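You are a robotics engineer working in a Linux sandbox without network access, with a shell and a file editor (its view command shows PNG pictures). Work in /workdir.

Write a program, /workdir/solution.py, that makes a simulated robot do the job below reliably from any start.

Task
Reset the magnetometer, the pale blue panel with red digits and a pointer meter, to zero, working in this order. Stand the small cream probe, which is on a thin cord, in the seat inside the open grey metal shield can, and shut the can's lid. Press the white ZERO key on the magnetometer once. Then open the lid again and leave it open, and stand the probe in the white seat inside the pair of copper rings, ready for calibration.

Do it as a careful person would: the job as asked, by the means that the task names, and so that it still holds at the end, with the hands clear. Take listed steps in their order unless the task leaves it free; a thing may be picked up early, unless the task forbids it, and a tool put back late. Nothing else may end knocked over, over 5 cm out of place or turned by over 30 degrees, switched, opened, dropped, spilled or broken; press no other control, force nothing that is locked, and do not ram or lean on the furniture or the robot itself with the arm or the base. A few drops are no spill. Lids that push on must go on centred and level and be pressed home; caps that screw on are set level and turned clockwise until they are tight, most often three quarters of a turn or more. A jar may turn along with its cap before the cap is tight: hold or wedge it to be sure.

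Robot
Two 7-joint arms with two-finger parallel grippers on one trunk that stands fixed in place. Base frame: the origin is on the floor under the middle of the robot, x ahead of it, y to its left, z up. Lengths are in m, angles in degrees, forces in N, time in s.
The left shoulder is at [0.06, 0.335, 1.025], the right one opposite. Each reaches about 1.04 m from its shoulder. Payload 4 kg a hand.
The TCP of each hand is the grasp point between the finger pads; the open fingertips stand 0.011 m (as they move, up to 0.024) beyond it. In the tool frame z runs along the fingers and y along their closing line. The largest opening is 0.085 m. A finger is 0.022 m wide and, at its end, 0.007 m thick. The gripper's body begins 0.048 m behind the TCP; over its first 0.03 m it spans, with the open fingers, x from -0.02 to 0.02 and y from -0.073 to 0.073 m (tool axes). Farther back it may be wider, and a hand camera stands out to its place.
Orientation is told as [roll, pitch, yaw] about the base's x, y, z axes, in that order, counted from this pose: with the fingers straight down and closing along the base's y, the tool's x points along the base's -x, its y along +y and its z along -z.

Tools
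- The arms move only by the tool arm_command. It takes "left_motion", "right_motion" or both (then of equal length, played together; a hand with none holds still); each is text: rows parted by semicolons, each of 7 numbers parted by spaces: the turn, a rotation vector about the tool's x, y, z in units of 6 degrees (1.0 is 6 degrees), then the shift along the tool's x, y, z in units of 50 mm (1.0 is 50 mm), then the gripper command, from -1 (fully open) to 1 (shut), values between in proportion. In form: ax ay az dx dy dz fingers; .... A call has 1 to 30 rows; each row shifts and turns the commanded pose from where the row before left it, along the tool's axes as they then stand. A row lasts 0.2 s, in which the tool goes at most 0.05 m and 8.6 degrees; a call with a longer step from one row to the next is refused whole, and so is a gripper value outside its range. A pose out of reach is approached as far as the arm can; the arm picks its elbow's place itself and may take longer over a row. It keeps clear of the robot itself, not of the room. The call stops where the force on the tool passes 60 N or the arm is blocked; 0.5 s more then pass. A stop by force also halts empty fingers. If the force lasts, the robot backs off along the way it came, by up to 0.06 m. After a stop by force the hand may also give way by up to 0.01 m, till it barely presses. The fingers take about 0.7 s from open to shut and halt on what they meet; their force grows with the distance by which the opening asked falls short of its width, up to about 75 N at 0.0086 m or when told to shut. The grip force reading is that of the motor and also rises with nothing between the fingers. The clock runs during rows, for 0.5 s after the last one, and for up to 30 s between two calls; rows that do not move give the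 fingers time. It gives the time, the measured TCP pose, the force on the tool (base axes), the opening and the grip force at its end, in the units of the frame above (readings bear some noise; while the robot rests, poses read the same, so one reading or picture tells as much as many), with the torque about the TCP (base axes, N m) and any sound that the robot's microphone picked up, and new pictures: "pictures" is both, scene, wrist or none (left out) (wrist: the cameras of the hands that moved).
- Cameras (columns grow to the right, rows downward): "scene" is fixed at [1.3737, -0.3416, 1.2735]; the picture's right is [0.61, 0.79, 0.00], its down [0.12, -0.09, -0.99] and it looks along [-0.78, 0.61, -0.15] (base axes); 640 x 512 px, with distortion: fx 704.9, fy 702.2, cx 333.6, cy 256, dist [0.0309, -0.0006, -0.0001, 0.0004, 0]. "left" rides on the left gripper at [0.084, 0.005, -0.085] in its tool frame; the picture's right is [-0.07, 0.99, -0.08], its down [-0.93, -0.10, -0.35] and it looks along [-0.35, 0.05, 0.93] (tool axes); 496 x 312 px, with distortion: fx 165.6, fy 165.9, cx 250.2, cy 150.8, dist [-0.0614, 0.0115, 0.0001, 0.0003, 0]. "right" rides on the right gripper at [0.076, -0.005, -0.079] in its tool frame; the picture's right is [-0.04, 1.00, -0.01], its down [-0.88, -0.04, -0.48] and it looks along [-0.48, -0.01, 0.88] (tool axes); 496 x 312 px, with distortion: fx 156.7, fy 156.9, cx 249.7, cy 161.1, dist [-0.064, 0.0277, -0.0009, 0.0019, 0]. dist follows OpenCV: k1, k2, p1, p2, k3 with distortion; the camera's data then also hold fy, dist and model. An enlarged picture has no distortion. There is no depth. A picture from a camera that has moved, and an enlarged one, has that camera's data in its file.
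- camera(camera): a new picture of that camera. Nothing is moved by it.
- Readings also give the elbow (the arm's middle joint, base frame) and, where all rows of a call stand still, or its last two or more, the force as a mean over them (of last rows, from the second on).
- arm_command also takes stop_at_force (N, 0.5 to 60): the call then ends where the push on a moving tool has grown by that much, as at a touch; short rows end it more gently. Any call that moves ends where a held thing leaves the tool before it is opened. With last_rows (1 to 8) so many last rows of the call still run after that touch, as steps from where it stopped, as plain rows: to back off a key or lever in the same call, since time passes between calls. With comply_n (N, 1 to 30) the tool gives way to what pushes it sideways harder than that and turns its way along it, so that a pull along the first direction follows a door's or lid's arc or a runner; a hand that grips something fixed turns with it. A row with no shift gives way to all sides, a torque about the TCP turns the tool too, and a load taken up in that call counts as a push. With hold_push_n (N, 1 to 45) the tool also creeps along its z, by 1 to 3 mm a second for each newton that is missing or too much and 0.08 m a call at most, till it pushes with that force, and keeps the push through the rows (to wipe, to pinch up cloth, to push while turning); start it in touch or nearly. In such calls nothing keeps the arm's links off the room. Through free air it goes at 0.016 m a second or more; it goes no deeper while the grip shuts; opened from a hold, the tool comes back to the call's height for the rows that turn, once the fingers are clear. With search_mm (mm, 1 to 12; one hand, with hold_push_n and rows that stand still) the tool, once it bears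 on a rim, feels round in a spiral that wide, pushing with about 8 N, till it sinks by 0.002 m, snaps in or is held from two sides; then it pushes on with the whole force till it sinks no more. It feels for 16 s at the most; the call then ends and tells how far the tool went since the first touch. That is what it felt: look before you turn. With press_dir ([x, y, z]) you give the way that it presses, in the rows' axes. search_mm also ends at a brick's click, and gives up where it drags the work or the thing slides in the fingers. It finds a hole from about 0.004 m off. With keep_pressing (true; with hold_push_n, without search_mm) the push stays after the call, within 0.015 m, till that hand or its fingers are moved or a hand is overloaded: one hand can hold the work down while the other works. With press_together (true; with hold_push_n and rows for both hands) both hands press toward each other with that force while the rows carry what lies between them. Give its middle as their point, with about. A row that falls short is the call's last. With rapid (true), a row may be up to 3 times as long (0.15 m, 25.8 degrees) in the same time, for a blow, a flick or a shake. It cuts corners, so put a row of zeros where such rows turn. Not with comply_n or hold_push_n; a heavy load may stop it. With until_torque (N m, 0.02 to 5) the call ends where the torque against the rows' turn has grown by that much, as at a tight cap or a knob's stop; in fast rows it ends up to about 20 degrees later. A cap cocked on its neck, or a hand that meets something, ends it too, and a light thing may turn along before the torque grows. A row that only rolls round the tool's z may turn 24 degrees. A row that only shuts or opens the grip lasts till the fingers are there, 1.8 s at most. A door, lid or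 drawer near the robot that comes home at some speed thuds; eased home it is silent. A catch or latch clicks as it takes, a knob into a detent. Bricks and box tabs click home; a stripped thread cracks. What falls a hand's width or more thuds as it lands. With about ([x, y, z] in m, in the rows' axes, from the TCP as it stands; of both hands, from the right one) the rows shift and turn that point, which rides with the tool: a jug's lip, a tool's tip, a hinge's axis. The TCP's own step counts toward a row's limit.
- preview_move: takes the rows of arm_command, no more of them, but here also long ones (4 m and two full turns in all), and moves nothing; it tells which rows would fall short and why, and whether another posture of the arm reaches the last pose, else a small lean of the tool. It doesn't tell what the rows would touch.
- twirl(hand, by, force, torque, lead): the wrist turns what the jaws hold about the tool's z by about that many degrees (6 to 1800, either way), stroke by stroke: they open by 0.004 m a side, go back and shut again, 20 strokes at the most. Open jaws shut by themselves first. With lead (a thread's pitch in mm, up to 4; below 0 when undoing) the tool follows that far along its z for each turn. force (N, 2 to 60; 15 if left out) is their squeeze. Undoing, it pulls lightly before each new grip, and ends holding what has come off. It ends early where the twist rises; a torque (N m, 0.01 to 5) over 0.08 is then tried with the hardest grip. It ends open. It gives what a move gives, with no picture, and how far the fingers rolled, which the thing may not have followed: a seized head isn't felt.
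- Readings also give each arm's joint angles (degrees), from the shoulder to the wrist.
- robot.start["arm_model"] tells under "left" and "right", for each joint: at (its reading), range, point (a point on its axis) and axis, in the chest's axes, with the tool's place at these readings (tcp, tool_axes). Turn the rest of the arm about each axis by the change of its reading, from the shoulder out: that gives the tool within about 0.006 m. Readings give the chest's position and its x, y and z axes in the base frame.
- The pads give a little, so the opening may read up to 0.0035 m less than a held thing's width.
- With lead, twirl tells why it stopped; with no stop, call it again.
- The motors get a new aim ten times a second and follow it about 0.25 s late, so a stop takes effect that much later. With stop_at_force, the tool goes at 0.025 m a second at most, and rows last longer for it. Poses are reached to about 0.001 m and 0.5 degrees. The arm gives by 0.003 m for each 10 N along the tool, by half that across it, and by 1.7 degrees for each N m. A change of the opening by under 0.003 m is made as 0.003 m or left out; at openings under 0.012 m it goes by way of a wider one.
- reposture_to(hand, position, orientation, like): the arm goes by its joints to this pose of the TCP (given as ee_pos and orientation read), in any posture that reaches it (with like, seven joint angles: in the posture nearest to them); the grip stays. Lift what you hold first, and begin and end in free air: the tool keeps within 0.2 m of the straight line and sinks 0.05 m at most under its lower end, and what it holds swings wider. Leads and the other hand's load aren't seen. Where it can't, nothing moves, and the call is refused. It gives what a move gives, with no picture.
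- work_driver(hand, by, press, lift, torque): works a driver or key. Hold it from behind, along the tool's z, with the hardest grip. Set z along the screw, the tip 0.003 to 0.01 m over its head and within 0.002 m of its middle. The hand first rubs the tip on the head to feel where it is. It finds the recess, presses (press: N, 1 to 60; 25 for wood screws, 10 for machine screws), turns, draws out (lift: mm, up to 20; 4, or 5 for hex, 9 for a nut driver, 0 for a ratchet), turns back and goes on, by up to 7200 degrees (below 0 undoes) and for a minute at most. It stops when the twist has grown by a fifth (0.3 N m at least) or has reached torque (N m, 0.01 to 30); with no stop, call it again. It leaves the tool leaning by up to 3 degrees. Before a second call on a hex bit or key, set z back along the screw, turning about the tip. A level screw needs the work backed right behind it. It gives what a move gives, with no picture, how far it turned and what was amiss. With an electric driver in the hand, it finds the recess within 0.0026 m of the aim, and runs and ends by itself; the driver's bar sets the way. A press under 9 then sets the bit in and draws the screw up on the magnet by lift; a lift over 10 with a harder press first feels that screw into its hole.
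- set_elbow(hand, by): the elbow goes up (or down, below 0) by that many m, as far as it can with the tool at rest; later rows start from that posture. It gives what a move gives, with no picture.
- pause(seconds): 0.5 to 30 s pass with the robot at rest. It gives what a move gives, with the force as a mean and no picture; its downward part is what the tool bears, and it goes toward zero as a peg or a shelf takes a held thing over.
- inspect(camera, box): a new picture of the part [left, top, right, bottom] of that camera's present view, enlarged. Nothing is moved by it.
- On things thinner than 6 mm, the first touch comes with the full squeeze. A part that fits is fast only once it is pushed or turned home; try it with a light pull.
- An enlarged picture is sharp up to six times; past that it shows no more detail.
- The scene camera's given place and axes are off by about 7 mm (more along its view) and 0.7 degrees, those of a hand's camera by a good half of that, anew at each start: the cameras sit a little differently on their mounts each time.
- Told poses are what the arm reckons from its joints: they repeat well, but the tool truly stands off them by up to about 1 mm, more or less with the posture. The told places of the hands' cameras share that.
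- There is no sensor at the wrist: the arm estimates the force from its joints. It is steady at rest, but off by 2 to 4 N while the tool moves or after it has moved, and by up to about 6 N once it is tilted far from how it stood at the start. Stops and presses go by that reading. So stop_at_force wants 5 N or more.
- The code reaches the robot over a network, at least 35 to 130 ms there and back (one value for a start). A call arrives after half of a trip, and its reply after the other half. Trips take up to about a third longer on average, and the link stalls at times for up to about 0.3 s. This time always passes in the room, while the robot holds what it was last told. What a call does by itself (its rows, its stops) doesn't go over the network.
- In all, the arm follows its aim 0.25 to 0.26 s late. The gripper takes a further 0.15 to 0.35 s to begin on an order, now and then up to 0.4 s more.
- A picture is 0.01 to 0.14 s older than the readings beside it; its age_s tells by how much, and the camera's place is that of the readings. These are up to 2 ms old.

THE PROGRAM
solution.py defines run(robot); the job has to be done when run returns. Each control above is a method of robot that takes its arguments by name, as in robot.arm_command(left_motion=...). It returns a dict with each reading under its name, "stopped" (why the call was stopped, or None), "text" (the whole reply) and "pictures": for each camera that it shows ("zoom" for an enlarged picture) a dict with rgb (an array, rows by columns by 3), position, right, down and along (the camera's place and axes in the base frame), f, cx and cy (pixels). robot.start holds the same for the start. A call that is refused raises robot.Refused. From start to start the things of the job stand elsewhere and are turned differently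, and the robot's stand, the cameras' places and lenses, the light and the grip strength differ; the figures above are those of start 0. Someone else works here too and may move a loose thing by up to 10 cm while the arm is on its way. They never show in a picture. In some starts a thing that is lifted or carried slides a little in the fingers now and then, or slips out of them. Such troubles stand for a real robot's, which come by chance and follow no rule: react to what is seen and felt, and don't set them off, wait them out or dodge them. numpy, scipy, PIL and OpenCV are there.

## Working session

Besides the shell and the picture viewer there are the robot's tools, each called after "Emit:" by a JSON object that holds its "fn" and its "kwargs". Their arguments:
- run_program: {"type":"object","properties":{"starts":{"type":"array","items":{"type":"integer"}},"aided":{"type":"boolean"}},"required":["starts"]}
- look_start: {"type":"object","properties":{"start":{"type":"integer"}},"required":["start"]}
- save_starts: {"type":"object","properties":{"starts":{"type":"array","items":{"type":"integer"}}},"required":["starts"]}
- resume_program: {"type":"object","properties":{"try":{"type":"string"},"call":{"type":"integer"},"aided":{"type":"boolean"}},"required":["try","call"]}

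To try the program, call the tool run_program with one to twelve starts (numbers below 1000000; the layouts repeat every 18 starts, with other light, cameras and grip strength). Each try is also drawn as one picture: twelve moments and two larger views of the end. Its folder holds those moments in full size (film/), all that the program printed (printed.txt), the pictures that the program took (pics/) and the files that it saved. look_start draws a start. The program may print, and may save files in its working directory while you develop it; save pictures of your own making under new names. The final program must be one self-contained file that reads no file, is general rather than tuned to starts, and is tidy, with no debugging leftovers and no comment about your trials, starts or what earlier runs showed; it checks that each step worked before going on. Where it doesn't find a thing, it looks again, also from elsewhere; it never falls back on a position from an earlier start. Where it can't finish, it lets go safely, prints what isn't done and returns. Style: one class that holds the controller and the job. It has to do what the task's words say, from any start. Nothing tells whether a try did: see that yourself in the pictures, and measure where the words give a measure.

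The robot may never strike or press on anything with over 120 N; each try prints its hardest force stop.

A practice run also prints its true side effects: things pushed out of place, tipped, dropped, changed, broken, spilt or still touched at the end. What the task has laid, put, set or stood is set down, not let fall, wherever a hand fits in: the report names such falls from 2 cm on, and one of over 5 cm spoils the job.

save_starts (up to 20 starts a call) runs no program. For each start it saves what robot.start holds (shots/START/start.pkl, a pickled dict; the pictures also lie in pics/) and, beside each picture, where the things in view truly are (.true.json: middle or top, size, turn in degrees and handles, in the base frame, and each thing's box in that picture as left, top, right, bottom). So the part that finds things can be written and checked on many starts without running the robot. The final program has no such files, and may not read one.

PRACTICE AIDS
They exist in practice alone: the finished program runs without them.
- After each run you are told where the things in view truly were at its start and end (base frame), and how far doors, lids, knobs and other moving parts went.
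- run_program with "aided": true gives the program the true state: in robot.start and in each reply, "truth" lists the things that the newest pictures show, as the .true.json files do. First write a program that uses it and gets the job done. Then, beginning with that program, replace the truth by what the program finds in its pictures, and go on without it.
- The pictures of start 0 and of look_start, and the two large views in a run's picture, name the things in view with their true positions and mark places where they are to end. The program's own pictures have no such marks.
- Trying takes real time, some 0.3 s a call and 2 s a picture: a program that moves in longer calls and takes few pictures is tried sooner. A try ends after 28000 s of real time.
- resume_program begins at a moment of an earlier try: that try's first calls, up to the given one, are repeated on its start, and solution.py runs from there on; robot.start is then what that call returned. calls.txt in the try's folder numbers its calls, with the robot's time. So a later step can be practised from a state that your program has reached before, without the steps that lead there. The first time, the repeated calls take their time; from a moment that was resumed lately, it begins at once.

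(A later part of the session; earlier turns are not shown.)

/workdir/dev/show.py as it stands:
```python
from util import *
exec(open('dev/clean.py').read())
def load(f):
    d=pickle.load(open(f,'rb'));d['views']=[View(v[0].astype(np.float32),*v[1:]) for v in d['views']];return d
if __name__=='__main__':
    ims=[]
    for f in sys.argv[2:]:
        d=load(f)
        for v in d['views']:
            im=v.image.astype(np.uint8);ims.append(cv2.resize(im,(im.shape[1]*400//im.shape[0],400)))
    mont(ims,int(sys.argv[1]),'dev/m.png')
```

```bash
cd /workdir && sed -n 225,305p src/f_job.py && cat dev/wrap.py
```

```text
        lens = self.lenses[camera]
        if camera in self.mounts:
            lens = lens._replace(pose=self.tool(camera) @ self.mounts[camera])
        size = np.array(lens.image.shape[1::-1])
        middle, half = np.clip(project(lens, point), 10, size - 10), max(radius * pixels_per_metre(lens, point), 20)
        box = np.clip([middle - half, middle + half], 0, size).astype(int).ravel().tolist()
        return self.view(camera, self.robot.inspect(camera=camera, box=box)["pictures"]["zoom"], without)

    def true_up(self):
        """Correct the told place of the hand's camera so that it sees the finger pads where they are."""
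        self.grounds[self.hand] = bench_colour(self.sweep([0])[0], self.bench())
        view = self.zoom(self.hand, self.tool()[:3, 3], 0.04)._replace(blockers=self.bodies())
        fit = fit_near([view], pads_shape(self.width()), self.tool(), 0.01, UNTURNED)
        if fit.support < WELL_SEEN:
            raise RuntimeError(f"the {self.hand} camera does not see its fingers")
        self.corrections[self.hand] = inverse(view.pose) @ self.tool() @ inverse(fit.pose) @ view.pose

    def look_at(self, point, side, lean, distance):
        """Hold the camera over a point, leaning sideways and toward the robot by about these angles."""
        bodies, options = self.obstacles(), []
        for farther, aside, forth, tilt in itertools.product((0, 0.04, 0.08, 0.16), (0, -15, 15, -35, 35),
                                                             (0, -15, 15), (5, 15, 25, 33)):
            eye = (frame(point, self.bench()[:3, :3]) @ turn("yx", (side + aside, lean + forth))
                   @ shift(0, 0, distance + farther))
            pose = frame(eye[:3, 3], self.bench()[:3, :3]) @ pointing(lean + forth + tilt)
            pose = pose @ shift(*-self.mounts[self.hand][:3, 3])
            cost = 5 * farther + abs(aside) / 30 + abs(forth) / 60 + abs(tilt - 18) / 100
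            options.append((cost + strain(self.hand, pose) ** 6, pose))
        for _, pose in sorted(options, key=lambda option: option[0]):
            if self.effort(self.hand, [pose, shift(0, 0, -0.02) @ pose], WIDE_OPEN, bodies) < np.inf:
                self.travel(pose)
                if self.opening < WIDE_OPEN:
                    self.grip(WIDE_OPEN)
                return
        raise RuntimeError("the hand cannot get a view")

    def examine(self, point, radius, lean, distance, without):
        """Two enlarged views of a point, from its left and its right, and from elsewhere on each retry."""
        first = np.copysign(13, (self.aim[:3, 3] - point) @ self.bench()[:3, 0])
        views = []
        for side in (first, -first):
            self.look_at(point, side, lean + 10 * np.sin(2 * self.retries), distance)
            views.append(self.zoom(self.hand, point, radius, without))
        return views

    def locate(self, name, shape, middle, radius, distance, slack, lean=15):
        """Measure a roughly known thing with the hand's camera, and give the views."""
        views = self.examine(place(self.poses[name], middle), radius, lean, distance, [name])
        fit = fit_near(views, shape, self.poses[name], slack, UPRIGHT)
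        if fit.support < WELL_SEEN:
            raise RuntimeError(f"the {name} is not seen")
        self.poses[name] = fit.pose
        return views

    def align_scene(self, name, shape, slack):
        """Make the scene camera agree with the hand's camera on where a thing is, if it sees that thing."""
        point = (0, 0, SEAT_DEPTH)
        view = self.zoom("scene", place(self.poses[name], point), 0.08 + slack, [name])
        fit = fit_near([view], shape, self.poses[name], slack, UNTURNED)
        if fit.support > 0.6:
            self.sightings.append((place(inverse(view.pose) @ fit.pose, point), place(self.poses[name], point)))
            self.corrections["scene"] = calibrate(self.lenses["scene"].pose, self.sightings)

    def sweep(self, places, back=0.05, height=0.0, lean=25):
        """Wide views from high over the bench, at these distances along it from the can."""
        views = []
        for along in np.add(places, 0.08 * np.sin(2 * self.retries)):
            self.look_at(place(self.bench(), (along, back, height)), 0, lean, 0.42)
            views.append(self.glance(self.hand))
        return views

    def reluctance(self, hand):
        """The cost of choosing a hand: a little if it is resting, much if its camera is dazzled."""
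        glare = (self.lenses[hand].image.min(axis=2) > GLARE).mean()
        return 0.25 * (hand != self.hand) + 3 * min(glare, 0.3)

    def attend(self, pose):
        """Set the hand to work that is best placed to look at a thing."""
        distances = {hand: np.linalg.norm(pose[:3, 3] - shoulder) for hand, shoulder in SHOULDERS.items()}
        self.use(min(SHOULDERS, key=lambda hand: 2.5 * distances[hand] + self.reluctance(hand)))



import builtins, pickle, time
np.set_printoptions(precision=1,suppress=True,linewidth=220)
def log(*a):
    with open('log.txt','a') as f: builtins.print(*a,file=f)
def print(*a): log('!!',*a); builtins.print(*a)
_T={};_M=[None];_J=[None];_N=[0]
def _truth(r):
    tr=r.get('truth')
    if tr:
        for t in (tr['things'] if isinstance(tr,dict) else tr): _T[t['name']]=t
def _bench():
    REF={('shield can seat','top'):(0,0,0),('shield can lid','pivot'):(0,.052,.062),('calibration coil seat','top'):(-.26,-.03,.025),('magnetometer zero key','handles'):(-.045,.215,.07),('magnetometer zero key','centre'):(-.045,.2175,.07)}
    if not _T: return _J[0].poses.get('can',np.eye(4))
    P=np.array([v for k,v in REF.items() if k[0] in _T],float);Q=np.array([np.ravel(_T[k[0]][k[1]]) for k in REF if k[0] in _T])
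    a,b=P-P.mean(0),Q-Q.mean(0); th=np.arctan2((a[:,0]*b[:,1]-a[:,1]*b[:,0]).sum(),(a[:,:2]*b[:,:2]).sum())
    M=turn('z',np.degrees(th));M[:3,3]=Q.mean(0)-M[:3,:3]@P.mean(0);return M
def _p(pose):
    if pose is None: return 'None'
    s=step_between(_bench(),pose);return f'{s[:3]*1000} {np.degrees(s[3:])}'
def _tp():
    t=_T.get('fluxgate probe')
    return f"true centre {place(inverse(_bench()),t['centre'])*1000} tilt {t.get('tilt')}" if t else ''
class _R:
    def __init__(s,r): s.r=r;s.start=r.start;s.Refused=r.Refused;_truth(r.start)
    def __getattr__(s,n):
        def f(**k):
            r=getattr(s.r,n)(**k);_truth(r);J=_J[0];_N[0]+=1
            if n in('arm_command','reposture_to'):
                h=k.get('hand',J.hand);B=_bench()
                log('   #%d t%.0f'%(_N[0],r['clock']),h[0],place(inverse(B),r[h+'_ee_pos'])*1000,'F',np.round(r[h+'_force']@B[:3,:3]).astype(int),'w%.1f'%(r[h+'_width']*1000),'q',np.round(r[h+'_joint angles']).astype(int),(r['stopped'] or '')[11:85],r['text'].partition('heard:')[2].partition('\n')[0],_T.get('shield can lid',{}).get('now',''))
            return r
        return f
def _keep(name,views,shape,pose,**more):
    name='%03d_%s'%(_N[0],name);ims=[]
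    pickle.dump(dict(views=[tuple(v._replace(image=v.image.astype(np.uint8))) for v in views],pose=pose,bench=_bench(),truth=dict(_T),grounds=_J[0].grounds,hand=_J[0].hand,poses=_J[0].poses,**more),open(name+'.pkl','wb'))
    for v in views:
        im=np.ascontiguousarray(v.image.astype(np.uint8)[...,::-1])
        for u in project(v,seen_edges(v,shape,pose)[0]): cv2.circle(im,tuple(np.round(u*8).astype(int)),9,(0,255,0),-1,cv2.LINE_AA,3)
        ims.append(cv2.resize(im,(im.shape[1]*312//im.shape[0],312),interpolation=cv2.INTER_AREA))
    cv2.imwrite(name+'.jpg',np.hstack(ims));return name
def _wrap():
    G=globals();o={k:G[k] for k in('fit_near','fit_lid','fit_probe','face_cord','spot_coil','spot_can','spot_magnetometer','cheapest','spot_probes')}
    def fit_near(views,shape,guess,*a):
        f=o['fit_near'](views,shape,guess,*a);n=[k for k in('CAN','COIL','KEYS','PROBE','STANDING_PROBE','WINDOW') if G[k] is shape] or ['pads']
        log(_keep('loc' if 'PROBE' in n[0] and a[1] is UNTURNED else n[0],views,shape,f.pose,guess=guess,args=a),len(views),_p(f.pose),'sup %.2f'%f.support,'moved',step_between(guess,f.pose)[:3]*1000,*(['centre',place(inverse(_bench())@f.pose,(0,0,.045))*1000,_tp()] if 'PROBE' in n[0] else []));return f
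    def fit_lid(views,can):
        f,a=o['fit_lid'](views,can);log(_keep('LID',views,LID,f.pose),_p(f.pose),'sup %.2f'%f.support,_T.get('shield can lid',{}).get('now'));return f,a
    def fit_probe(views,tints,bench,spot,shape):
        f=o['fit_probe'](views,tints,bench,spot,shape);_keep('find',views,PROBE,f,spot=spot);return f
    def spot_probes(views,tints,zone,seats,trace):
        _keep('sweep',views,CAN,_J[0].poses['can'],zone=zone,trace=trace);return o['spot_probes'](views,tints,zone,seats,trace)
    def simple(k,show):
        def f(*a):
            r=o[k](*a);log(k,show(r));return r
        return f
    G.update(fit_near=fit_near,fit_lid=fit_lid,fit_probe=fit_probe,spot_probes=spot_probes,cheapest=simple('cheapest',str),**{k:simple(k,_p) for k in('face_cord','spot_coil','spot_can','spot_magnetometer')})
_wrap()
class Dev(MagnetometerReset):
    def attempt(s,step,retries):
        r=super().attempt(step,retries);log('== attempt',retries,r,'t',s.reading['clock']);return r
    def plan_transfer(s,g,st):
        t=time.process_time();r=super().plan_transfer(g,st)
        log('plan',r and (r[0],'quarter',np.degrees(step_between(np.eye(4),r[1].quarter)[5]).round().item(),'tcp',r[1].tool[:3,3]*1000,'tilt',np.degrees(np.arccos(-r[1].tool[2,2])).round().item(),'cost %.2f'%r[1].cost,_p(r[2])),'cpu %.1f'%(time.process_time()-t));return r
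    def read_display(s):
        r=super().read_display();log('display',r.sum(),np.abs(r-getattr(s,'_d',r)).max());s._d=r;return r
def run(robot):
    _T.clear();_N[0]=0
    _J[0]=Dev(_R(robot));_J[0].run()
```

```bash
cd /workdir && grep -n "plan\|Trouble" runs/025_start27/log.txt | cut -c1-200; grep -B45 -A3 -m1 "not where it was" runs/025_start27/log.txt | sed -E 's/ +/ /g' | cut -c1-210
```

```text
40:plan ('right', 'quarter', 0.0, 'tcp', array([  0. , -13.1,  67.1]), 'tilt', 38.0, 'cost 0.29', '[-0.6 -1.  -0.6] [-0.  -0.   0.2]') cpu 1.1
65:plan ('right', 'quarter', 0.0, 'tcp', array([  0., -15.,  69.]), 'tilt', 45.0, 'cost 0.21', '[ 0.6 -1.1  1.2] [-0. -0. -0.]') cpu 2.1
75:!! Trouble: the probe is not where it was expected
92:plan None cpu 1.3
93:plan None cpu 17.7
94:!! Trouble: no hand can take the probe as it lies
109:plan None cpu 1.4
110:plan None cpu 19.0
111:!! Trouble: no hand can take the probe as it lies
126:plan None cpu 1.4
127:plan None cpu 19.1
128:!! Trouble: no hand can take the probe as it lies
143:plan None cpu 1.2
144:plan None cpu 18.3
145:!! Trouble: no hand can take the probe as it lies
035_LID [-0.3 50.9 60.4] [-114.1 -0.1 0.2] sup 0.77 115.0
== attempt 0 True t 63.7
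 #36 t67 l [-148. -135.8 215. ] F [-2 4 -1] w85.3 q [ 13 16 -27 88 42 51 -58] 115.0
 #38 t69 l [ 3. -134.5 214.8] F [-2 4 0] w85.3 q [ 32 31 -26 67 50 66 -69] 115.0
 #40 t72 l [ 152.7 -197.8 157.1] F [-3 6 -1] w85.3 q [ 57 43 -17 65 70 70 -96] 115.0
 #43 t75 l [155.8 -46.4 144.5] F [-2 5 -1] w85.3 q [ 49 54 -14 50 76 60 -90] 115.0
 #45 t76 l [209.5 -36.2 155.6] F [-3 6 -1] w85.3 q [ 55 63 -9 35 80 62 -89] 115.0
047_loc 2 [210.5 80.5 -44.5] [ 0.4 -0.3 -89.2] sup 0.99 moved [ 2.2 -0.5 2.4] centre [210.1 80.4 0.5] true centre [210.2 79.8 3. ] tilt 0
face_cord [210.5 80.5 -44.5] [ 0.1 -0.4 0.8]
048_loc 1 [211.7 82.7 -40.1] [ 0.1 -0.4 0.8] sup 0.93 moved [1.3 2.2 4.4] centre [211.4 82.6 4.9] true centre [210.2 79.8 3. ] tilt 0
plan ('right', 'quarter', 0.0, 'tcp', array([ 0. , -13.1, 67.1]), 'tilt', 38.0, 'cost 0.29', '[-0.6 -1. -0.6] [-0. -0. 0.2]') cpu 1.1
 #49 t85 l [-372.2 -287.5 286.1] F [-1 4 0] w85.3 q [ 16 -16 12 102 7 59 -6] 115.0
 #50 t86 l [-372. -287. 286.] F [ 0 3 -1] w85.3 q [ 0 -15 1 102 0 58 1] 115.0
 #51 t93 r [ -4.3 -137.2 215.3] F [0 1 0] w85.3 q [ 16 24 -37 79 50 58 -63] 115.0
053_pads 1 [ -5.5 -133.8 213.9] [-103.7 -104.1 -37.6] sup 0.96 moved [ 1.7 -1.1 3.3]
 #54 t95 r [-59.9 -89.1 131. ] F [-1 0 0] w85.3 q [ 22 42 -36 61 49 66 -58] 115.0
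 #56 t97 r [ 49.3 -89. 132.2] F [ 0 -1 2] w85.3 q [ 7 34 -39 76 46 57 -53] 115.0
057_CAN 2 [ 0.6 -1.1 1.2] [-0. -0. -0.] sup 0.85 moved [ 1.2 -0.1 1.8]
058_CAN 1 [ 6.8 -1.7 2.5] [ 0. -0. -0.] sup 0.91 moved [ 6.2 -0.6 1.3]
 #59 t99 r [ 49.3 -88.9 132.4] F [ 0 -1 2] w44.4 q [ 7 34 -39 76 46 57 -53] 115.0
 #60 t102 r [210.8 42.9 53.4] F [0 0 2] w44.4 q [ -9 45 -35 75 53 35 -42] 115.0
062_PROBE 2 [209.4 92.8 -42.2] [ 8.4 -0. -2.1] sup 0.74 moved [-0.8 12.3 2.3] centre [209.3 86.2 2.3] true centre [210.2 79.8 3. ] tilt 0
 #63 t105 r [208.1 70.3 23.2] F [-1 0 2] w44.4 q [ 1 45 -16 81 68 18 -67] 115.0
 #64 t107 r [208. 70.5 23.4] F [-1 0 2] w28.0 q [ 1 45 -16 81 68 18 -67] 115.0
 #65 t108 r [208.9 69.8 63. ] F [0 0 1] w28.0 q [ -2 43 -23 78 62 24 -58] 115.0
 #66 t112 r [ -0.3 -13.4 113.3] F [-1 0 0] w28.0 q [ 16 42 -32 67 55 52 -59] 115.0
068_PROBE 2 [ 0.2 -14.2 45.9] [-8. 0.1 0.2] sup 0.95 moved [ 0.7 -14.3 -0.3] centre [ 0.3 -7.9 90.5] true centre [ 1.1 -6.8 88. ] tilt 8
 #69 t114 r [ 0.4 -10.2 108. ] F [0 0 1] w28.0 q [ 19 40 -25 77 66 42 -74] 115.0
 #70 t116 r [-0.7 -9.2 88.7] F [-1 0 -1] w28.0 q [ 20 41 -24 78 68 39 -76] 115.0
 #71 t118 r [-1.3 -9.2 66. ] F [-2 0 3] w28.0 q [ 21 42 -21 80 70 37 -80] row 8 (right hand): the force on the tool changed by as much as was asked; 115.0
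 #72 t120 r [-1.2 -9.1 66. ] F [-2 0 2] w43.5 q [ 21 42 -21 80 70 37 -80] 115.0
 #73 t121 r [ -0.3 -38.3 92.9] F [-1 1 0] w43.5 q [ 22 37 -22 84 68 38 -80] 115.0
075_PROBE 2 [-0.9 -3.3 1.1] [7.6 0.6 0.4] sup 0.55 moved [-1.5 -2.3 -0.1] centre [-0.4 -9.3 45.7] true centre [ 1.9 -9.9 60. ] tilt 14
075_PROBE 1 [ -1.1 -10.8 13.6] [6. 0.2 0. ] sup 1.00 moved [-1.7 -9.7 12.4] centre [ -0.9 -15.5 58.3] true centre [ 1.9 -9.9 60. ] tilt 14
== attempt 0 False t 120.7
plan ('right', 'quarter', 0.0, 'tcp', array([ 0., -15., 69.]), 'tilt', 45.0, 'cost 0.21', '[ 0.6 -1.1 1.2] [-0. -0. -0.]') cpu 2.1
 #76 t126 r [ -58.1 -105.4 118.6] F [-1 1 1] w43.5 q [ 26 36 -29 78 58 53 -74] 115.0
 #77 t128 r [ -58.5 -105.4 118.5] F [-1 0 2] w85.3 q [ 26 36 -29 78 58 53 -74] 115.0
 #79 t130 r [ 49.8 -105.6 117.6] F [-1 1 2] w85.3 q [ 13 28 -29 91 55 41 -68] 115.0
080_CAN 2 [-0.1 -1.2 0.5] [ 0. -0. -0.] sup 0.73 moved [-0.7 -0.1 -0.7]
081_CAN 1 [ 5.7 -1. 4.3] [ 0. -0. -0.] sup 0.77 moved [5.9 0.2 3.8]
 #82 t132 r [ 49. -105.7 117.7] F [-1 2 2] w44.4 q [ 13 28 -29 91 55 41 -68] 115.0
 #83 t134 r [ -1.7 -64.4 106.1] F [-1 0 2] w44.4 q [ 25 33 -19 92 78 36 -94] 115.0
085_PROBE 2 [ 11.2 -23.9 20.9] [ 5.1 0.2 -0.8] sup 0.43 moved [ 12.2 -12.2 8.7] centre [ 11.3 -27.9 65.7] true centre [-10.8 -3.3 56. ] tilt 66
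085_PROBE 1 [-11.9 1.7 26.8] [9.3 3.4 0.3] sup 0.56 moved [-10.9 13.8 11.8] centre [-9.2 -5.6 71.1] true centre [-10.8 -3.3 56. ] tilt 66
!! Trouble: the probe is not where it was expected
 #86 t135 r [ -1.5 -64.6 106.2] F [-1 0 2] w44.4 q [ 25 33 -19 92 78 36 -94] 115.0
 #87 t137 r [ -1.5 -95.5 131.2] F [0 2 1] w44.4 q [ 26 28 -20 95 75 39 -93] 115.0
 #88 t143 r [ 560.9 -440.6 287.3] F [1 2 1] w44.4 q [ -2 -19 28 102 19 61 -18] 115.0
```

```bash
cd /workdir && for s in 40 48 52; do echo "--- $s"; grep -n "plan\|Trouble" runs/025_start$s/log.txt | sed -E 's/ +/ /g; s/array//; s/cpu.*//' | cut -c1-150; done; grep -A12 "def probe_grips" /tmp/src_019/e_arm.py
```

```text
--- 40
39:plan ('left', 'quarter', 0.0, 'tcp', ([ 0. , -13.1, 67.1]), 'tilt', 38.0, 'cost 0.29', '[ 2.6 -1.2 0. ] [ 0. -0. -0.5]') 
61:!! Trouble: the probe is not where it was expected
76:plan ('left', 'quarter', 0.0, 'tcp', ([ 0. , -19.3, 97.3]), 'tilt', 45.0, 'cost 0.80', '[ 1.8 -0.2 0.3] [-0. -0. -0.5]') 
96:plan ('left', 'quarter', -90.0, 'tcp', ([ 0. , -9. , 97.2]), 'tilt', 25.0, 'cost 0.78', '[-257.3 -31. 24.9] [-0. -0. 89.3]') 
117:plan ('left', 'quarter', -90.0, 'tcp', ([ 0. , -9. , 97.2]), 'tilt', 25.0, 'cost 0.78', '[ 1.9 -0.2 0.6] [-0. -0. -0.5]') 
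151:plan ('left', 'quarter', -90.0, 'tcp', ([ 0. , -9. , 97.2]), 'tilt', 25.0, 'cost 0.78', '[-258.3 -30.2 25.1] [-0. -0. 89.6]') 
172:plan ('left', 'quarter', -90.0, 'tcp', ([ 0. , -9. , 97.2]), 'tilt', 25.0, 'cost 0.78', '[ 1.7 -0.1 -0.2] [-0. -0. -0.5]') 
249:!! Trouble: the probe does not go into the seat
268:plan None 
269:plan ('left', 'quarter', 180.0, 'tcp', ([ 0., -15., 69.]), 'tilt', 45.0, 'cost 0.21', '[ 1.8 -0.3 0.2] [ -0. 0. 179.5]') 
291:plan ('left', 'quarter', 90.0, 'tcp', ([ 0. , -1.9, 99.2]), 'tilt', 5.0, 'cost 1.11', '[ 1.7 -0.3 0.2] [-0. -0. -0.4]') 
301:!! Trouble: the probe is not where it was expected
316:plan ('left', 'quarter', 90.0, 'tcp', ([ 0. , -9. , 97.2]), 'tilt', 25.0, 'cost 0.78', '[ 1.7 -0.2 0.3] [-0. -0. -0.3]') 
337:plan ('left', 'quarter', -90.0, 'tcp', ([ 0. , -9. , 97.2]), 'tilt', 25.0, 'cost 0.78', '[-258.3 -30.2 25. ] [-0. -0. 89.6]') 
--- 48
39:plan ('left', 'quarter', 0.0, 'tcp', ([ 0., -15., 69.]), 'tilt', 45.0, 'cost 0.21', '[ 1. -3.4 0.5] [-0. -0. -0.3]') 
59:plan ('left', 'quarter', 0.0, 'tcp', ([ 0. , -11.5, 102.7]), 'tilt', 25.0, 'cost 1.13', '[-258.1 -33.7 25.8] [-0. -0. -0.3]') 
80:plan None 
81:plan None 
82:!! Trouble: no hand can take the probe as it lies
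97:plan ('left', 'quarter', 0.0, 'tcp', ([ 0. , -11.5, 102.7]), 'tilt', 25.0, 'cost 1.13', '[ 0.1 -2.3 -0.2] [-0. -0. -0.2]') 
169:!! Trouble: the probe does not go into the seat
189:plan ('left', 'quarter', 0.0, 'tcp', ([ 0. , -19.3, 97.3]), 'tilt', 45.0, 'cost 0.80', '[ 0.4 -2. -0.3] [-0. -0. -0.2]') 
221:plan ('left', 'quarter', -90.0, 'tcp', ([ 0. , -1.9, 99.2]), 'tilt', 5.0, 'cost 1.11', '[-258.7 -32.6 25.3] [-0. 0. 89.8]') 
242:plan ('left', 'quarter', 0.0, 'tcp', ([ 0. , -11.5, 102.7]), 'tilt', 25.0, 'cost 1.13', '[ 0.6 -1.9 0.2] [-0. -0. -0.1]') 
264:plan ('left', 'quarter', -90.0, 'tcp', ([ 0. , -1.9, 99.2]), 'tilt', 5.0, 'cost 1.11', '[-259.1 -32.6 25.4] [-0. 0. 89.8]') 
--- 52
39:plan ('left', 'quarter', 0.0, 'tcp', ([ 0. , -13.1, 67.1]), 'tilt', 38.0, 'cost 0.29', '[0.6 1.7 0.4] [ 0. -0. 0.5]') 
59:plan ('left', 'quarter', -90.0, 'tcp', ([ 0. , -9. , 97.2]), 'tilt', 25.0, 'cost 0.78', '[-259.7 -28.5 24.4] [-0. -0. 90.5]') 
80:plan ('left', 'quarter', -90.0, 'tcp', ([ 0. , -9. , 97.2]), 'tilt', 25.0, 'cost 0.78', '[-0.8 1.6 0.8] [ 0. -0. 0.5]') 
149:!! Trouble: the probe does not go into the seat
167:plan ('left', 'quarter', -90.0, 'tcp', ([ 0. , -13.1, 67.1]), 'tilt', 38.0, 'cost 0.29', '[-0.9 1.8 0.6] [ 0. -0. 0.5]') 
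235:!! Trouble: the probe does not go into the seat
253:plan ('left', 'quarter', 0.0, 'tcp', ([ 0. , -13.1, 67.1]), 'tilt', 38.0, 'cost 0.29', '[-0.9 1.6 0.5] [ 0. -0. 0.6]') 
321:!! Trouble: the probe does not go into the seat
340:plan None 
341:plan ('left', 'quarter', 90.0, 'tcp', ([ 0., -15., 69.]), 'tilt', 45.0, 'cost 1.21', '[-0.8 1.8 0.2] [ 0. -0. -89.3]') 
361:plan ('left', 'quarter', 0.0, 'tcp', ([ 0. , -10.6, 62.4]), 'tilt', 30.0, 'cost 0.48', '[-0.7 1.9 0.5] [ 0. -0. 0.3]') 
382:plan ('left', 'quarter', 90.0, 'tcp', ([ 0. , -9. , 97.2]), 'tilt', 25.0, 'cost 0.78', '[-261.4 -29.2 23.9] [ 0. 0. -89.]') 
395:!! Trouble: the arm fell short of a pose
417:plan ('left', 'quarter', 90.0, 'tcp', ([ 0. , -9. , 97.2]), 'tilt', 25.0, 'cost 1.78', '[-261. -29.9 25. ] [ 0. -0. -89.2]') 
438:plan ('left', 'quarter', 90.0, 'tcp', ([ 0. , -1.9, 99.2]), 'tilt', 5.0, 'cost 1.11', '[-1.2 1.6 0.3] [ 0. -0. 0.5]') 
461:plan ('left', 'quarter', -90.0, 'tcp', ([ 0. , -9. , 97.2]), 'tilt', 25.0, 'cost 0.78', '[-261.2 -29.7 25.8] [-0. -0. 91.]') 
def probe_grips():
    """Ways to hold the probe, each with a cost. The best stop just short of the cord and show the camera its foot."""
    ways = [(CORD_HEIGHT, tilt) for tilt in (5, 20, 30, 38, 45, 52, 60, 70, 80)]
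    ways += [(0.042, tilt) for tilt in (40, 65, 90, 115, 140)] + [(0.018, tilt) for tilt in (115, 140, 165)]
    for (height, tilt), quarter, roll in itertools.product(ways, (0, 90, 180, 270), (0, 180)):
        short = 0.004 if height == CORD_HEIGHT and quarter % 180 == 0 else -0.002
        tool = shift(0, 0, height) @ pointing(tilt) @ shift(0, 0, -fingertip(PROBE_WIDTH) - short) @ turn("z", roll)
        yield Grip(turn("z", quarter), tool, abs(tilt - 55) / 60 + roll / 180)


def tab_grip(hinge, angle, tilts, along=0.0, radius=TAB_RADIUS):
    """The tool's pose when it pinches the lid's tab edge to edge; the tab pivots between the pads."""
    bearing = np.radians(angle + 22)
```

```bash
cd /workdir; sed -n '97,128p' runs/025_start48/log.txt | sed -E 's/ +/ /g; s/q \[[^]]*\]//; s/moved \[[^]]*\]//' | cut -c1-170; echo; sed -n '39,62p' runs/025_start40/log.txt | sed -E 's/ +/ /g; s/q \[[^]]*\]//; s/moved \[[^]]*\]//' | cut -c1-170
```

```text
plan ('left', 'quarter', 0.0, 'tcp', array([ 0. , -11.5, 102.7]), 'tilt', 25.0, 'cost 1.13', '[ 0.1 -2.3 -0.2] [-0. -0. -0.2]') cpu 1.4
 #110 t198 l [ -53. -128.5 122.5] F [0 0 1] w85.2  102.7
 #112 t201 l [ 55.7 -106.9 120. ] F [-1 -1 0] w85.2  102.7
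113_CAN 2 [ 0.4 -2. -0.3] [-0. -0. -0.2] sup 0.79 
114_CAN 1 [ 4.6 -3.1 1.7] [-0. -0. -0.2] sup 0.88 
 #115 t203 l [ 55.3 -106.9 120.1] F [-1 -1 0] w44.0  102.7
 #116 t208 l [-259.6 -60.4 162.5] F [ 1 -1 1] w44.0  102.7
118_PROBE 2 [-256.5 -32.5 24.6] [-0.3 -0.3 -2.1] sup 0.87  centre [-256.8 -32.2 69.6] true centre [-258.6 -29.9 70. ] tilt 0
 #119 t211 l [-257.2 -43.2 127.7] F [ 2 -1 -1] w44.0  102.7
 #120 t213 l [-257. -43.3 128.1] F [ 2 -1 -1] w28.0  102.7
 #121 t214 l [-256.9 -43.3 168.2] F [ 1 -1 -2] w28.0  102.7
 #122 t219 l [ 0.3 -13.3 146. ] F [ 2 -2 1] w28.0  102.7
124_PROBE 2 [-0.2 -3.1 57.1] [-0.7 0. -0.5] sup 0.72  centre [ -0.2 -2.5 102.1] true centre [ 0.1 0.2 85. ] tilt 1
 #125 t221 l [ 1. -13.4 130.2] F [ 1 -1 0] w28.0  102.7
 #126 t223 l [ 1. -13.6 107.6] F [0 0 0] w28.0  102.7
 #127 t224 l [ 1.1 -13.3 106.5] F [ 0 -1 1] w28.0  row 3 (left hand): the force on the tool changed by as much as was asked; 102.7
 #128 t226 l [ 0.8 -13.6 136.1] F [ 0 0 -4] w28.0  102.7
130_PROBE 2 [ 1.2 -1. 50.6] [ 2.1 0.1 -0.1] sup 0.67  centre [ 1.2 -2.6 95.5] true centre [ 0.9 0.8 75. ] tilt 1
 #131 t227 l [ 0.6 -11.1 127.5] F [ 1 1 -1] w28.0  102.7
 #132 t229 l [ -1. -10.8 107.3] F [0 1 4] w28.0  102.7
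 #133 t230 l [ -1. -10.7 107.5] F [ 0 -1 2] w28.0  row 3 (left hand): the force on the tool changed by as much as was asked; 102.7
 #134 t231 l [ -0.4 -12.3 133.3] F [ 0 -1 -2] w28.0  102.7
136_PROBE 2 [-0.4 -2.9 46.2] [-0.1 -0.1 -0. ] sup 0.68  centre [-0.5 -2.8 91.2] true centre [-0.7 -0.5 72. ] tilt 2
 #137 t233 l [ 1. -9.1 127.9] F [ 0 0 -1] w28.0  102.7
 #138 t235 l [ 0.5 -9.2 107.3] F [3 0 4] w28.0  102.7
 #139 t236 l [ 0.2 -9.3 107.4] F [ 1 -2 2] w28.0  row 3 (left hand): the force on the tool changed by as much as was asked; 102.7
 #140 t237 l [ 0.2 -9.5 134.8] F [ 2 0 -3] w28.0  102.7
142_PROBE 2 [ 0.6 -0.5 56.4] [-2. -0.1 0.2] sup 0.67  centre [ 0.5 1.1 101.4] true centre [-0.4 2.4 73. ] tilt 2
 #143 t239 l [ 0.4 -16.1 118.7] F [ 1 0 -1] w28.0  102.7
 #144 t241 l [ 0.2 -15.5 106.3] F [0 0 1] w28.0  row 7 (left hand): the force on the tool changed by as much as was asked; 102.7
 #145 t242 l [ 0.2 -15.8 125.7] F [-1 -1 -2] w28.0  102.7
147_PROBE 2 [ 0.5 -4. 46.6] [ 0.6 0.2 -0.2] sup 0.73  centre [ 0.6 -4.4 91.6] true centre [ 0.6 -2. 65. ] tilt 1

plan ('left', 'quarter', 0.0, 'tcp', array([ 0. , -13.1, 67.1]), 'tilt', 38.0, 'cost 0.29', '[ 2.6 -1.2 0. ] [ 0. -0. -0.5]') cpu 1.9
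 #48 t78 l [ 63.1 -142.3 286.8] F [2 1 1] w85.1  108.9
 #49 t85 l [ 63.1 -142.7 287. ] F [ 1 -1 -1] w85.1  108.9
 #50 t87 l [ 54.1 -87.7 138.9] F [ 2 0 -2] w85.1  108.9
 #52 t89 l [-55.1 -87.1 138.8] F [ 1 -1 -1] w85.1  108.9
053_CAN 2 [ 1.8 -0.2 0.3] [-0. -0. -0.5] sup 0.86 
054_CAN 1 [ 0.7 -0.5 -1.8] [ 0. -0. -0.5] sup 0.89 
 #55 t91 l [-54.7 -87. 138.7] F [ 1 -1 -1] w44.5  108.9
 #56 t95 l [212.2 41.7 54.3] F [0 1 0] w44.5  108.9
058_PROBE 2 [210.6 79.8 -41.9] [ 0.5 -0.2 -0.5] sup 0.93  centre [210.5 79.4 3. ] true centre [210. 80.7 3. ] tilt 0
 #59 t98 l [209.8 66.9 25.5] F [-1 -1 0] w44.5  108.9
 #60 t99 l [209.8 66.8 25.5] F [-1 -1 0] w28.2  108.9
 #61 t100 l [209.8 66.6 65.2] F [ 0 -1 -1] w28.2  108.9
 #62 t104 l [ 1.1 -12.8 112. ] F [ 1 2 -4] w28.2  108.9
064_PROBE 2 [ 1.9 0.9 36.3] [-0.5 -0.2 -0.7] sup 0.94  centre [ 1.8 1.3 81.3] true centre [ 1.5 2.6 82. ] tilt 1
 #65 t105 l [ 1.6 -14.8 116.7] F [ 0 0 -1] w28.2  108.9
 #66 t107 l [ 1.3 -14.1 96.4] F [ 0 0 -1] w28.2  108.9
 #67 t110 l [ 1.8 -14.4 75.2] F [1 0 0] w28.2  row 8 (left hand): the force on the tool changed by as much as was asked; 108.9
 #68 t111 l [ 0.8 -14.5 75. ] F [ 1 0 -1] w44.8  108.9
 #69 t112 l [ 1.3 -39.6 106.7] F [ 1 -2 -2] w44.8  108.9
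071_PROBE 2 [-1.7 7.2 -2.8] [3.4 0.3 0.4] sup 0.57  centre [-1.4 4.6 42.1] true centre [ 6.6 -8.9 76. ] tilt 4
071_PROBE 1 [ 2.1 18.2 -10.4] [ 9. -0.1 -0.9] sup 0.49  centre [ 2. 11.2 34.1] true centre [ 6.6 -8.9 76. ] tilt 4
!! Trouble: the probe is not where it was expected
 #72 t114 l [ 1.3 -39.3 106. ] F [ 1 -2 -2] w44.8  108.9
```

```bash
cd /workdir && cat src/b_shapes.py src/c_see.py; cat dev/slides.py
```

```text
def make_shape(blocks, outlined, mouths=(), bevel=0.0008, spacing=0.005, contrast=0.08):
    """A solid of blocks with the edges to look for, how round they are and how clearly they should show."""
    edges = [outline(block, spacing) for block in outlined] + [mouth(*opening, spacing) for opening in mouths]
    return Shape(blocks, np.concatenate(edges), bevel, contrast)


def pads_shape(width):
    """The edges of the finger pads that face the hand's camera, without their rounded corners."""
    tip, inner = fingertip(width) + 0.0014, width / 2 + 0.0005
    blocks = [((-0.0126, low, tip - 0.0404), (0.0126, low + 0.0054, tip)) for low in (inner, -inner - 0.0054)]
    edges = np.concatenate([outline(block, 0.0015, 0.001) for block in blocks])
    x, y, z = edges[:, 0].T
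    facing = (x > 0.0125) | (np.isclose(np.abs(y), inner) & (z > tip - 0.039))
    return make_shape(blocks, blocks)._replace(edges=edges[facing & ((z < tip - 0.006) | (np.abs(x) < 0.006))])


def ring_points(radius, count):
    angles = np.radians(np.linspace(-60, 240, count))
    return np.array([(x, radius * np.cos(angle), 0.044 + radius * np.sin(angle))
                     for x in (-RING_GAP / 2, RING_GAP / 2) for angle in angles])


# The can and the coil count from the floor of their seat, the lid from its hinge, the probe from
# its foot (the cord leaves along x) and the magnetometer from the face of the ZERO key.
SEAT_DEPTH, RING_GAP = 0.03, 0.148
SEAT = walls(0.0215, 0.0165, 0, SEAT_DEPTH)
SEAT_OUTSIDE, SEAT_MOUTH = slab(0.0215, 0.0215, 0, SEAT_DEPTH), (0.0165, SEAT_DEPTH)
CAN_OVER_BENCH, COIL_OVER_BENCH, HOLDER_OVER_BENCH = 0.05, 0.075, 0.008
CAN = make_shape([slab(0.05, 0.05, -CAN_OVER_BENCH, 0), *walls(0.05, 0.045, 0, 0.06), *SEAT],
                 [slab(0.0498, 0.0498, -CAN_OVER_BENCH, 0.06), SEAT_OUTSIDE], [(0.045, 0.06), SEAT_MOUTH])
PEDESTAL = slab(0.0245, 0.0245, -0.053, 0)
COIL = make_shape([slab(0.1, 0.1, -COIL_OVER_BENCH, -0.053), PEDESTAL, *SEAT,
                   *((point - 0.008, point + 0.008) for point in ring_points(0.095, 30))],
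                  [PEDESTAL, SEAT_OUTSIDE], [SEAT_MOUTH], spacing=0.003)
HOLDER = [slab(0.025, 0.025, -HOLDER_OVER_BENCH, 0), *SEAT]
HINGE = shift(0, 0.052, 0.062)
TAB = ((-0.03, -0.117, 0.0435), (0.03, -0.102, 0.0485))
LID_BOX = np.add([slab(0.0498, 0.0498, 0.001, 0.048), slab(0.05, 0.05, 0.044, 0.048),
                  *walls(0.05, 0.045, 0.001, 0.048)[:3]], (0, -0.052, 0))
LID = make_shape([*LID_BOX[1:], TAB], [LID_BOX[0], TAB])
PROBE_WIDTH, PROBE_LENGTH, CORD_HEIGHT = 0.028, 0.09, 0.078
PROBE_BODY = slab(PROBE_WIDTH / 2, PROBE_WIDTH / 2, 0, PROBE_LENGTH)
PROBE = make_shape([PROBE_BODY], [PROBE_BODY], bevel=0.003, spacing=0.003, contrast=0.04)
STANDING_PROBE = PROBE._replace(edges=PROBE.edges[PROBE.edges[:, 0, 2] > 0.038])  # a seat may hide the rest
KEY_CAPS = [((x - 0.018, 0, -0.011), (x + 0.018, 0.005, 0.011)) for x in (0, 0.06)]
KEYS = make_shape(KEY_CAPS, KEY_CAPS, spacing=0.002)
BLUE_KEY, DISPLAY = (0.06, 0, 0), (-0.06, 0.005, 0.0885)
DISPLAY_GLASS = np.add(slab(0.104, 0.0005, -0.0155, 0.0155), DISPLAY)
WINDOW = make_shape([DISPLAY_GLASS], [DISPLAY_GLASS])
CORD_ROOT = ((0.012, -0.0023, CORD_HEIGHT - 0.0023), (0.03, 0.0023, CORD_HEIGHT + 0.0023))
CORD = make_shape([PROBE_BODY], [CORD_ROOT], bevel=0.0023, spacing=0.001)
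# The wall of panels, then the rows of knobs and the cord's socket that stand out of it.
RACK = [((-1.5, 0.006, -0.2), (1.5, 0.4, 0.4)), ((-1.5, -0.018, -0.03), (-0.068, 0.006, 0.04)),
        ((-1.5, -0.018, 0.18), (0.1, 0.006, 0.26)), ((0.18, -0.015, -0.035), (0.21, 0.006, -0.005))]
BLOCKS = {"can": CAN.blocks, "lid": LID.blocks, "coil": COIL.blocks, "holder": HOLDER, "probe": PROBE.blocks,
          "magnetometer": RACK}
WORK_WIDTH = 0.42  # The hands stay high farther than this to either side of the magnetometer.

# ---------------------------------------------------------------- pictures

# How far a guess may be off along (m) and about (rad) its own axes.
UPRIGHT = (0.02, 0.02, 0.02, 0, 0, 0.05)
LOOSE = (0.01, 0.01, 0.01, 0.05, 0.05, 0.05)
BETWEEN_PADS = (0.002, 0.01, 0.01, 0.05, 0, 0)
UNTURNED = (0.005, 0.005, 0.005, 0, 0, 0)
SCENE_MOUNT = (0.007, 0.007, 0.012, 0.012, 0.012, 0.012)
WELL_SEEN = 0.5  # the share of a shape's edges that a fit has to find
GLARE = 235  # brighter than this in all colours, a picture shows nothing


def make_view(picture, correction, blockers):
    axes = Rotation.from_matrix(np.column_stack([picture["right"], picture["down"], picture["along"]]))
    return View(np.asarray(picture["rgb"], np.float32), frame(picture["position"], axes.as_matrix()) @ correction,
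                np.array([picture["f"], picture.get("fy", picture["f"])]),
                np.array([picture["cx"], picture["cy"]]) - 0.5, picture.get("dist", (0, 0))[:2], blockers)


def project(view, points):
    """Pixels of points; those far out of the camera's field land far off the picture."""
    local = place(inverse(view.pose), points)
    flat = local[..., :2] / np.maximum(local[..., 2:], 1e-3)
    radius = np.minimum((flat ** 2).sum(axis=-1, keepdims=True), 4.0)
    pixels = flat * (1 + view.dist[0] * radius + view.dist[1] * radius ** 2) * view.focal + view.centre
    return np.where(radius < 4.0, pixels, -1000.0)


def on_picture(view, pixels, margin=0):
    return ((pixels >= margin) & (pixels <= np.array(view.image.shape[1::-1]) - 1 - margin)).all(axis=-1)


def pixels_per_metre(view, point):
    return view.focal[0] / max(place(inverse(view.pose), point)[2], 0.05)


def sample(image, pixels):
    """Image values at pixels, zero off the picture."""
    flat = pixels.reshape(-1, 2).astype(np.float32)
    padded = np.pad(flat, ((0, -len(flat) % 1024), (0, 0))).reshape(-1, 1024, 2)
    values = cv2.remap(image, padded, None, cv2.INTER_LINEAR)
    return values.reshape(-1, *image.shape[2:])[:len(flat)].reshape(*pixels.shape[:-1], *image.shape[2:])


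def blur(image, sigma):
    return cv2.GaussianBlur(image.astype(np.float32), (0, 0), sigma)


def slopes(view, sigma):
    """Gradients of the three log colours, to the right and downward: rows x columns x 3, twice."""
    smooth = blur(np.log(view.image + 25), sigma)
    return [cv2.Sobel(smooth, cv2.CV_32F, *order, scale=sigma / 3.2) for order in ((1, 0), (0, 1))]


def seen_edges(view, shape, pose):
    """The shape's edge points that a view shows, and the directions across them in the picture."""
    eye = view.pose[:3, 3]
    first, second = shape.edges[:, 1] @ pose[:3, :3].T, shape.edges[:, 2] @ pose[:3, :3].T
    corner, along = place(pose, shape.edges[:, 0]), np.cross(first, second)
    faces = np.stack([((eye - corner) * normal).sum(axis=1) > 0 for normal in (first, second)])
    grazing = unit(np.cross(along, eye - corner))
    grazing *= np.sign((grazing * (first + second)).sum(axis=1, keepdims=True))
    outward = np.where(faces.all(axis=0)[:, None], unit(first + second), grazing)
    points = corner + shape.bevel * (outward - first - second)
    pixels = project(view, points)
    end_on = np.abs((along * unit(eye - corner)).sum(axis=1)) > 0.975
    shown = faces.any(axis=0) & ~end_on & on_picture(view, pixels, 6)
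    if shape.bevel > 0.002:
        shown &= ~faces.all(axis=0)
    shown &= in_sight(np.concatenate([solids(shape.blocks, pose), view.blockers]), eye, corner)
    across = unit(project(view, points + 0.001 * along) - pixels)[:, ::-1] * (1, -1)
    return points[shown], across[shown]


def edge_maps(view, size, contrast):
    """Where the picture has edges, blurred by size (px), for each of twelve directions across them."""
    right, down = slopes(view, max(0.8, size / 2))
    xx, xy, yy = (right * right).sum(axis=2), (right * down).sum(axis=2), (down * down).sum(axis=2)
    power = xx + yy + 1e-9
    shares = (0.5 + ((xx - yy) / 2 * np.cos(angle) + xy * np.sin(angle)) / power
              for angle in np.arange(12, dtype=np.float32) * np.pi / 6)
    return [blur(np.square(share * share * share) * power / (power + 2.25 * contrast ** 2), size / 2)
            for share in shares]


def edge_scorer(views, shape, chance=0.0):
    """A function that tells how well the pictures' edges agree with the shape, for each offset of a pose."""
    sparse = shape._replace(edges=shape.edges[::1 + 2 * (len(shape.edges) // 250)])
    maps = functools.cache(lambda index, size: edge_maps(views[index], size, shape.contrast))

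    def score(pose, offsets, slack):
        total = np.zeros(len(offsets))
        for index, view in enumerate(views):
            points, across = seen_edges(view, sparse, pose)
            size = 1.5 ** round(np.log(np.clip(slack * pixels_per_metre(view, pose[:3, 3]), 1, 20)) / np.log(1.5))
            sectors = np.round(np.arctan2(across[:, 1], across[:, 0]) / np.pi * 12).astype(int) % 12
            for sector in np.unique(sectors):
                pixels = project(view, offsets[:, None] + points[sectors == sector])
                found = sample(maps(index, size)[sector], pixels) - chance
                total += found.sum(axis=1) / max(len(points), len(sparse.edges) / 6)
        return total

    return score


def best_pose(score, poses, offsets, slack):
    """The best of all the poses, each shifted by each of the offsets."""
    scores = np.array([score(pose, offsets, slack) for pose in poses])
    which, offset = np.unravel_index(scores.argmax(), scores.shape)
    return shift(*offsets[offset]) @ poses[which]


def match_edges(view, gradients, shape, pose, reach):
    """Pair edge points with the picture's edges: the gaps (m), their slopes by the pose, their strengths."""
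    points, across = seen_edges(view, shape, pose)
    if not len(points):
        return np.zeros(0), np.zeros((0, 6)), np.zeros(0)
    pixels = project(view, points)
    rates = np.stack([((project(view, points + 1e-4 * axis) - pixels) * across).sum(axis=1) * 1e4
                      for axis in pose[:3, :3].T], axis=1)
    scale = np.linalg.norm(rates, axis=1, keepdims=True)
    gaps = np.linspace(-reach, reach, 61)
    tried = pixels[:, None] + (scale * gaps)[..., None] * across[:, None]
    right, down = (sample(gradient, tried) for gradient in gradients)
    contrast = np.linalg.norm(right * across[:, None, :1] + down * across[:, None, 1:], axis=2)
    askew = np.linalg.norm(right * across[:, None, 1:] - down * across[:, None, :1], axis=2)
    crest = (contrast >= ndimage.maximum_filter1d(contrast, 5, axis=1)) & (askew < 0.5 * contrast)
    crest[:, [0, -1]] = False
    strength = crest * contrast ** 2 / (contrast ** 2 + shape.contrast ** 2)
    best = (strength * np.sqrt(contrast) * np.exp(-(gaps / reach) ** 2)).argmax(axis=1)
    normals, usable = rates / scale, sample(view.image, tried).min(axis=(1, 2)) < GLARE
    return (gaps[best][usable], np.hstack([normals, np.cross(place(inverse(pose), points), normals)])[usable],
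            strength[np.arange(len(best)), best][usable])


def refine(views, shape, guess, doubt, reaches=(0.004, 0.004, 0.003, 0.002, 0.002, 0.0015, 0.0015)):
    """Fit a pose to the edges. doubt holds how far the guess may be off along and about its axes."""
    gradients = [slopes(view, 1.2) for view in views]
    stiffness = np.diag((0.0015 / np.maximum(doubt, 1e-7)) ** 2)
    pose = guess
    for reach in reaches:
        matches = [match_edges(view, gradient, shape, pose, reach) for view, gradient in zip(views, gradients)]
        gaps, rates, strength = (np.concatenate(parts) for parts in zip(*matches))
        step = np.zeros(6)
        for _ in range(4):
            weighted = rates.T * (strength / (1 + ((gaps - rates @ step) / (0.35 * reach)) ** 2))
            step = np.linalg.solve(weighted @ rates + stiffness,
                                   weighted @ gaps - stiffness @ step_between(guess, pose))
        pose = nudge(pose, step)
    return Fit(pose, strength[np.abs(gaps - rates @ step) < 0.001].sum() / max(len(gaps), 20))


def fit_near(views, shape, guess, radius, doubt, variants=()):
    """Search round a rough pose and its variants (steps from it), then refine the best one."""
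    edges = edge_scorer(views, shape)

    def score(pose, offsets, slack):
        strayed = np.linalg.norm(offsets, axis=1) / radius + 10 * np.linalg.norm(step_between(guess, pose)[3:])
        return edges(pose, offsets, slack) * (1 - 0.09 * strayed)

    for share in (1, 1 / 3):
        poses = [nudge(guess, share * np.array(variant)) for variant in variants]
        guess = best_pose(score, [guess, *poses], cube(share * radius, share * radius / 6), share * radius / 6)
    return refine(views, shape, guess, doubt)


def calibrate(camera, sightings):
    """The least change of a camera's pose by which each ray (in its axes) meets its point, the newest most nearly."""
    def misses(step):
        back = inverse(nudge(camera, step * SCENE_MOUNT))
        *older, newest = (unit(place(back, point)) - unit(ray) for ray, point in sightings)
        return np.r_[step, np.ravel(older) / 0.0015, newest / 0.0003]

    return nudge(np.eye(4), optimize.least_squares(misses, np.zeros(6)).x * SCENE_MOUNT)
import sys,re,numpy as np
np.set_printoptions(precision=0,suppress=True)
for d in sys.argv[1:]:
    out=[];tcp=None;true=None;held=False;ref=None
    for l in open(d+'/log.txt'):
        m=re.match(r'\s+#(\d+) t(\d+) \w \[(.*?)\].* w([\d.]+)',l)
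        if m:
            tcp=np.array(m[3].split(),float);h=abs(float(m[4])-28)<4
            if h and not held: ref=true-tcp;out.append('|')
            held=h
        m=re.search(r'_PROBE.*true centre \[(.*?)\] tilt (\d+)',l)
        if m:
            true=np.array(m[1].split(),float)
            if held and (out[-1]=='|' or out[-2]=='|'): e=true-tcp-ref;out.append('y%+.0f z%+.0f t%s'%(e[1],e[2],m[2]))
    print(d[5:],*out[:18])
```

```bash
cd /workdir && cat dev/t_probe3.py; ls runs/*/*_PROBE.pkl | wc -l; df -h . | tail -1; python3 dev/slides.py runs/019_* runs/018_* runs/017_* | cut -c1-120
```

```text
from show import *
from multiprocessing import Pool
SRC=open('dev/clean.py').read()
VARS=eval(open('dev/vars.txt').read())
GS={}
for k,subs in VARS.items():
    s=SRC
    for a,b in subs: assert a in s,a; s=s.replace(a,b)
    GS[k]={};exec(s,GS[k])
def one(f):
    d=load(f);B=inverse(d['bench']);t=d['truth']['fluxgate probe'];c=place(B,t['centre']);V=d['views']
    e=lambda p:(place(B@p,(0,0,.045))-c)*1000
    held=d['args'][1][0]<.005
    if np.abs(e(d['guess'])).max()>7.5 or 4<t['tilt']<80: return None
    out={}
    for k,G in GS.items():
        a=G['fit_near'](V,G['PROBE'],d['guess'],d['args'][0],G['BETWEEN_PADS' if held else 'LOOSE'],d['args'][2]);out[k]=np.r_[e(a.pose),np.degrees(np.arccos(a.pose[2,2]))-t['tilt'],a.support]
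    return f[5:-10],held,out
if __name__=='__main__':
    cv2.setNumThreads(1)
    with Pool(2) as P: R=[r for r in P.map(one,sorted(sum((glob.glob(d+'/*_PROBE.pkl') for d in sys.argv[1:]),[]))) if r]
    for k in GS:
        for held in (False,True):
            r=[x for x in R if x[1]==held];E=np.array([x[2][k] for x in r]);bad=[x[0][1:3]+x[0][9:] for x in r if np.abs(x[2][k][:3]).max()>4.5 or abs(x[2][k][3])>2.5]
            print(k.ljust(10),'H' if held else 'f',len(r),'rms',np.sqrt((E[:,:4]**2).mean(0)),'sup',np.percentile(E[:,4],[5,50]),len(bad),*bad[:9])
455
/dev/vda        252G  5.4G   76G   7% /
019_start27 | y+1 z+0 t1 | | y+0 z-2 t1
019_start36 | y+0 z+0 t0 | y+1 z+0 t0 y-7 z-1 t7
019_start38 | y+1 z+1 t1 | y+1 z-2 t0
019_start39 | y+1 z-0 t1 | y+1 z-0 t1
019_start40 | | y+0 z+0 t1 | y-0 z-2 t1 y+1 z-2 t0
019_start43 | y-1 z-0 t2 | y+1 z+0 t1
019_start48 |
019_start52 | y-0 z-1 t1 y-1 z-1 t1 | y-0 z-4 t2 y-1 z-4 t3Traceback (most recent call last):
  File "/workdir/dev/slides.py", line 5, in <module>
    for l in open(d+'/log.txt'):
             ~~~~^^^^^^^^^^^^^^
FileNotFoundError: [Errno 2] No such file or directory: 'runs/018_*/log.txt'
```

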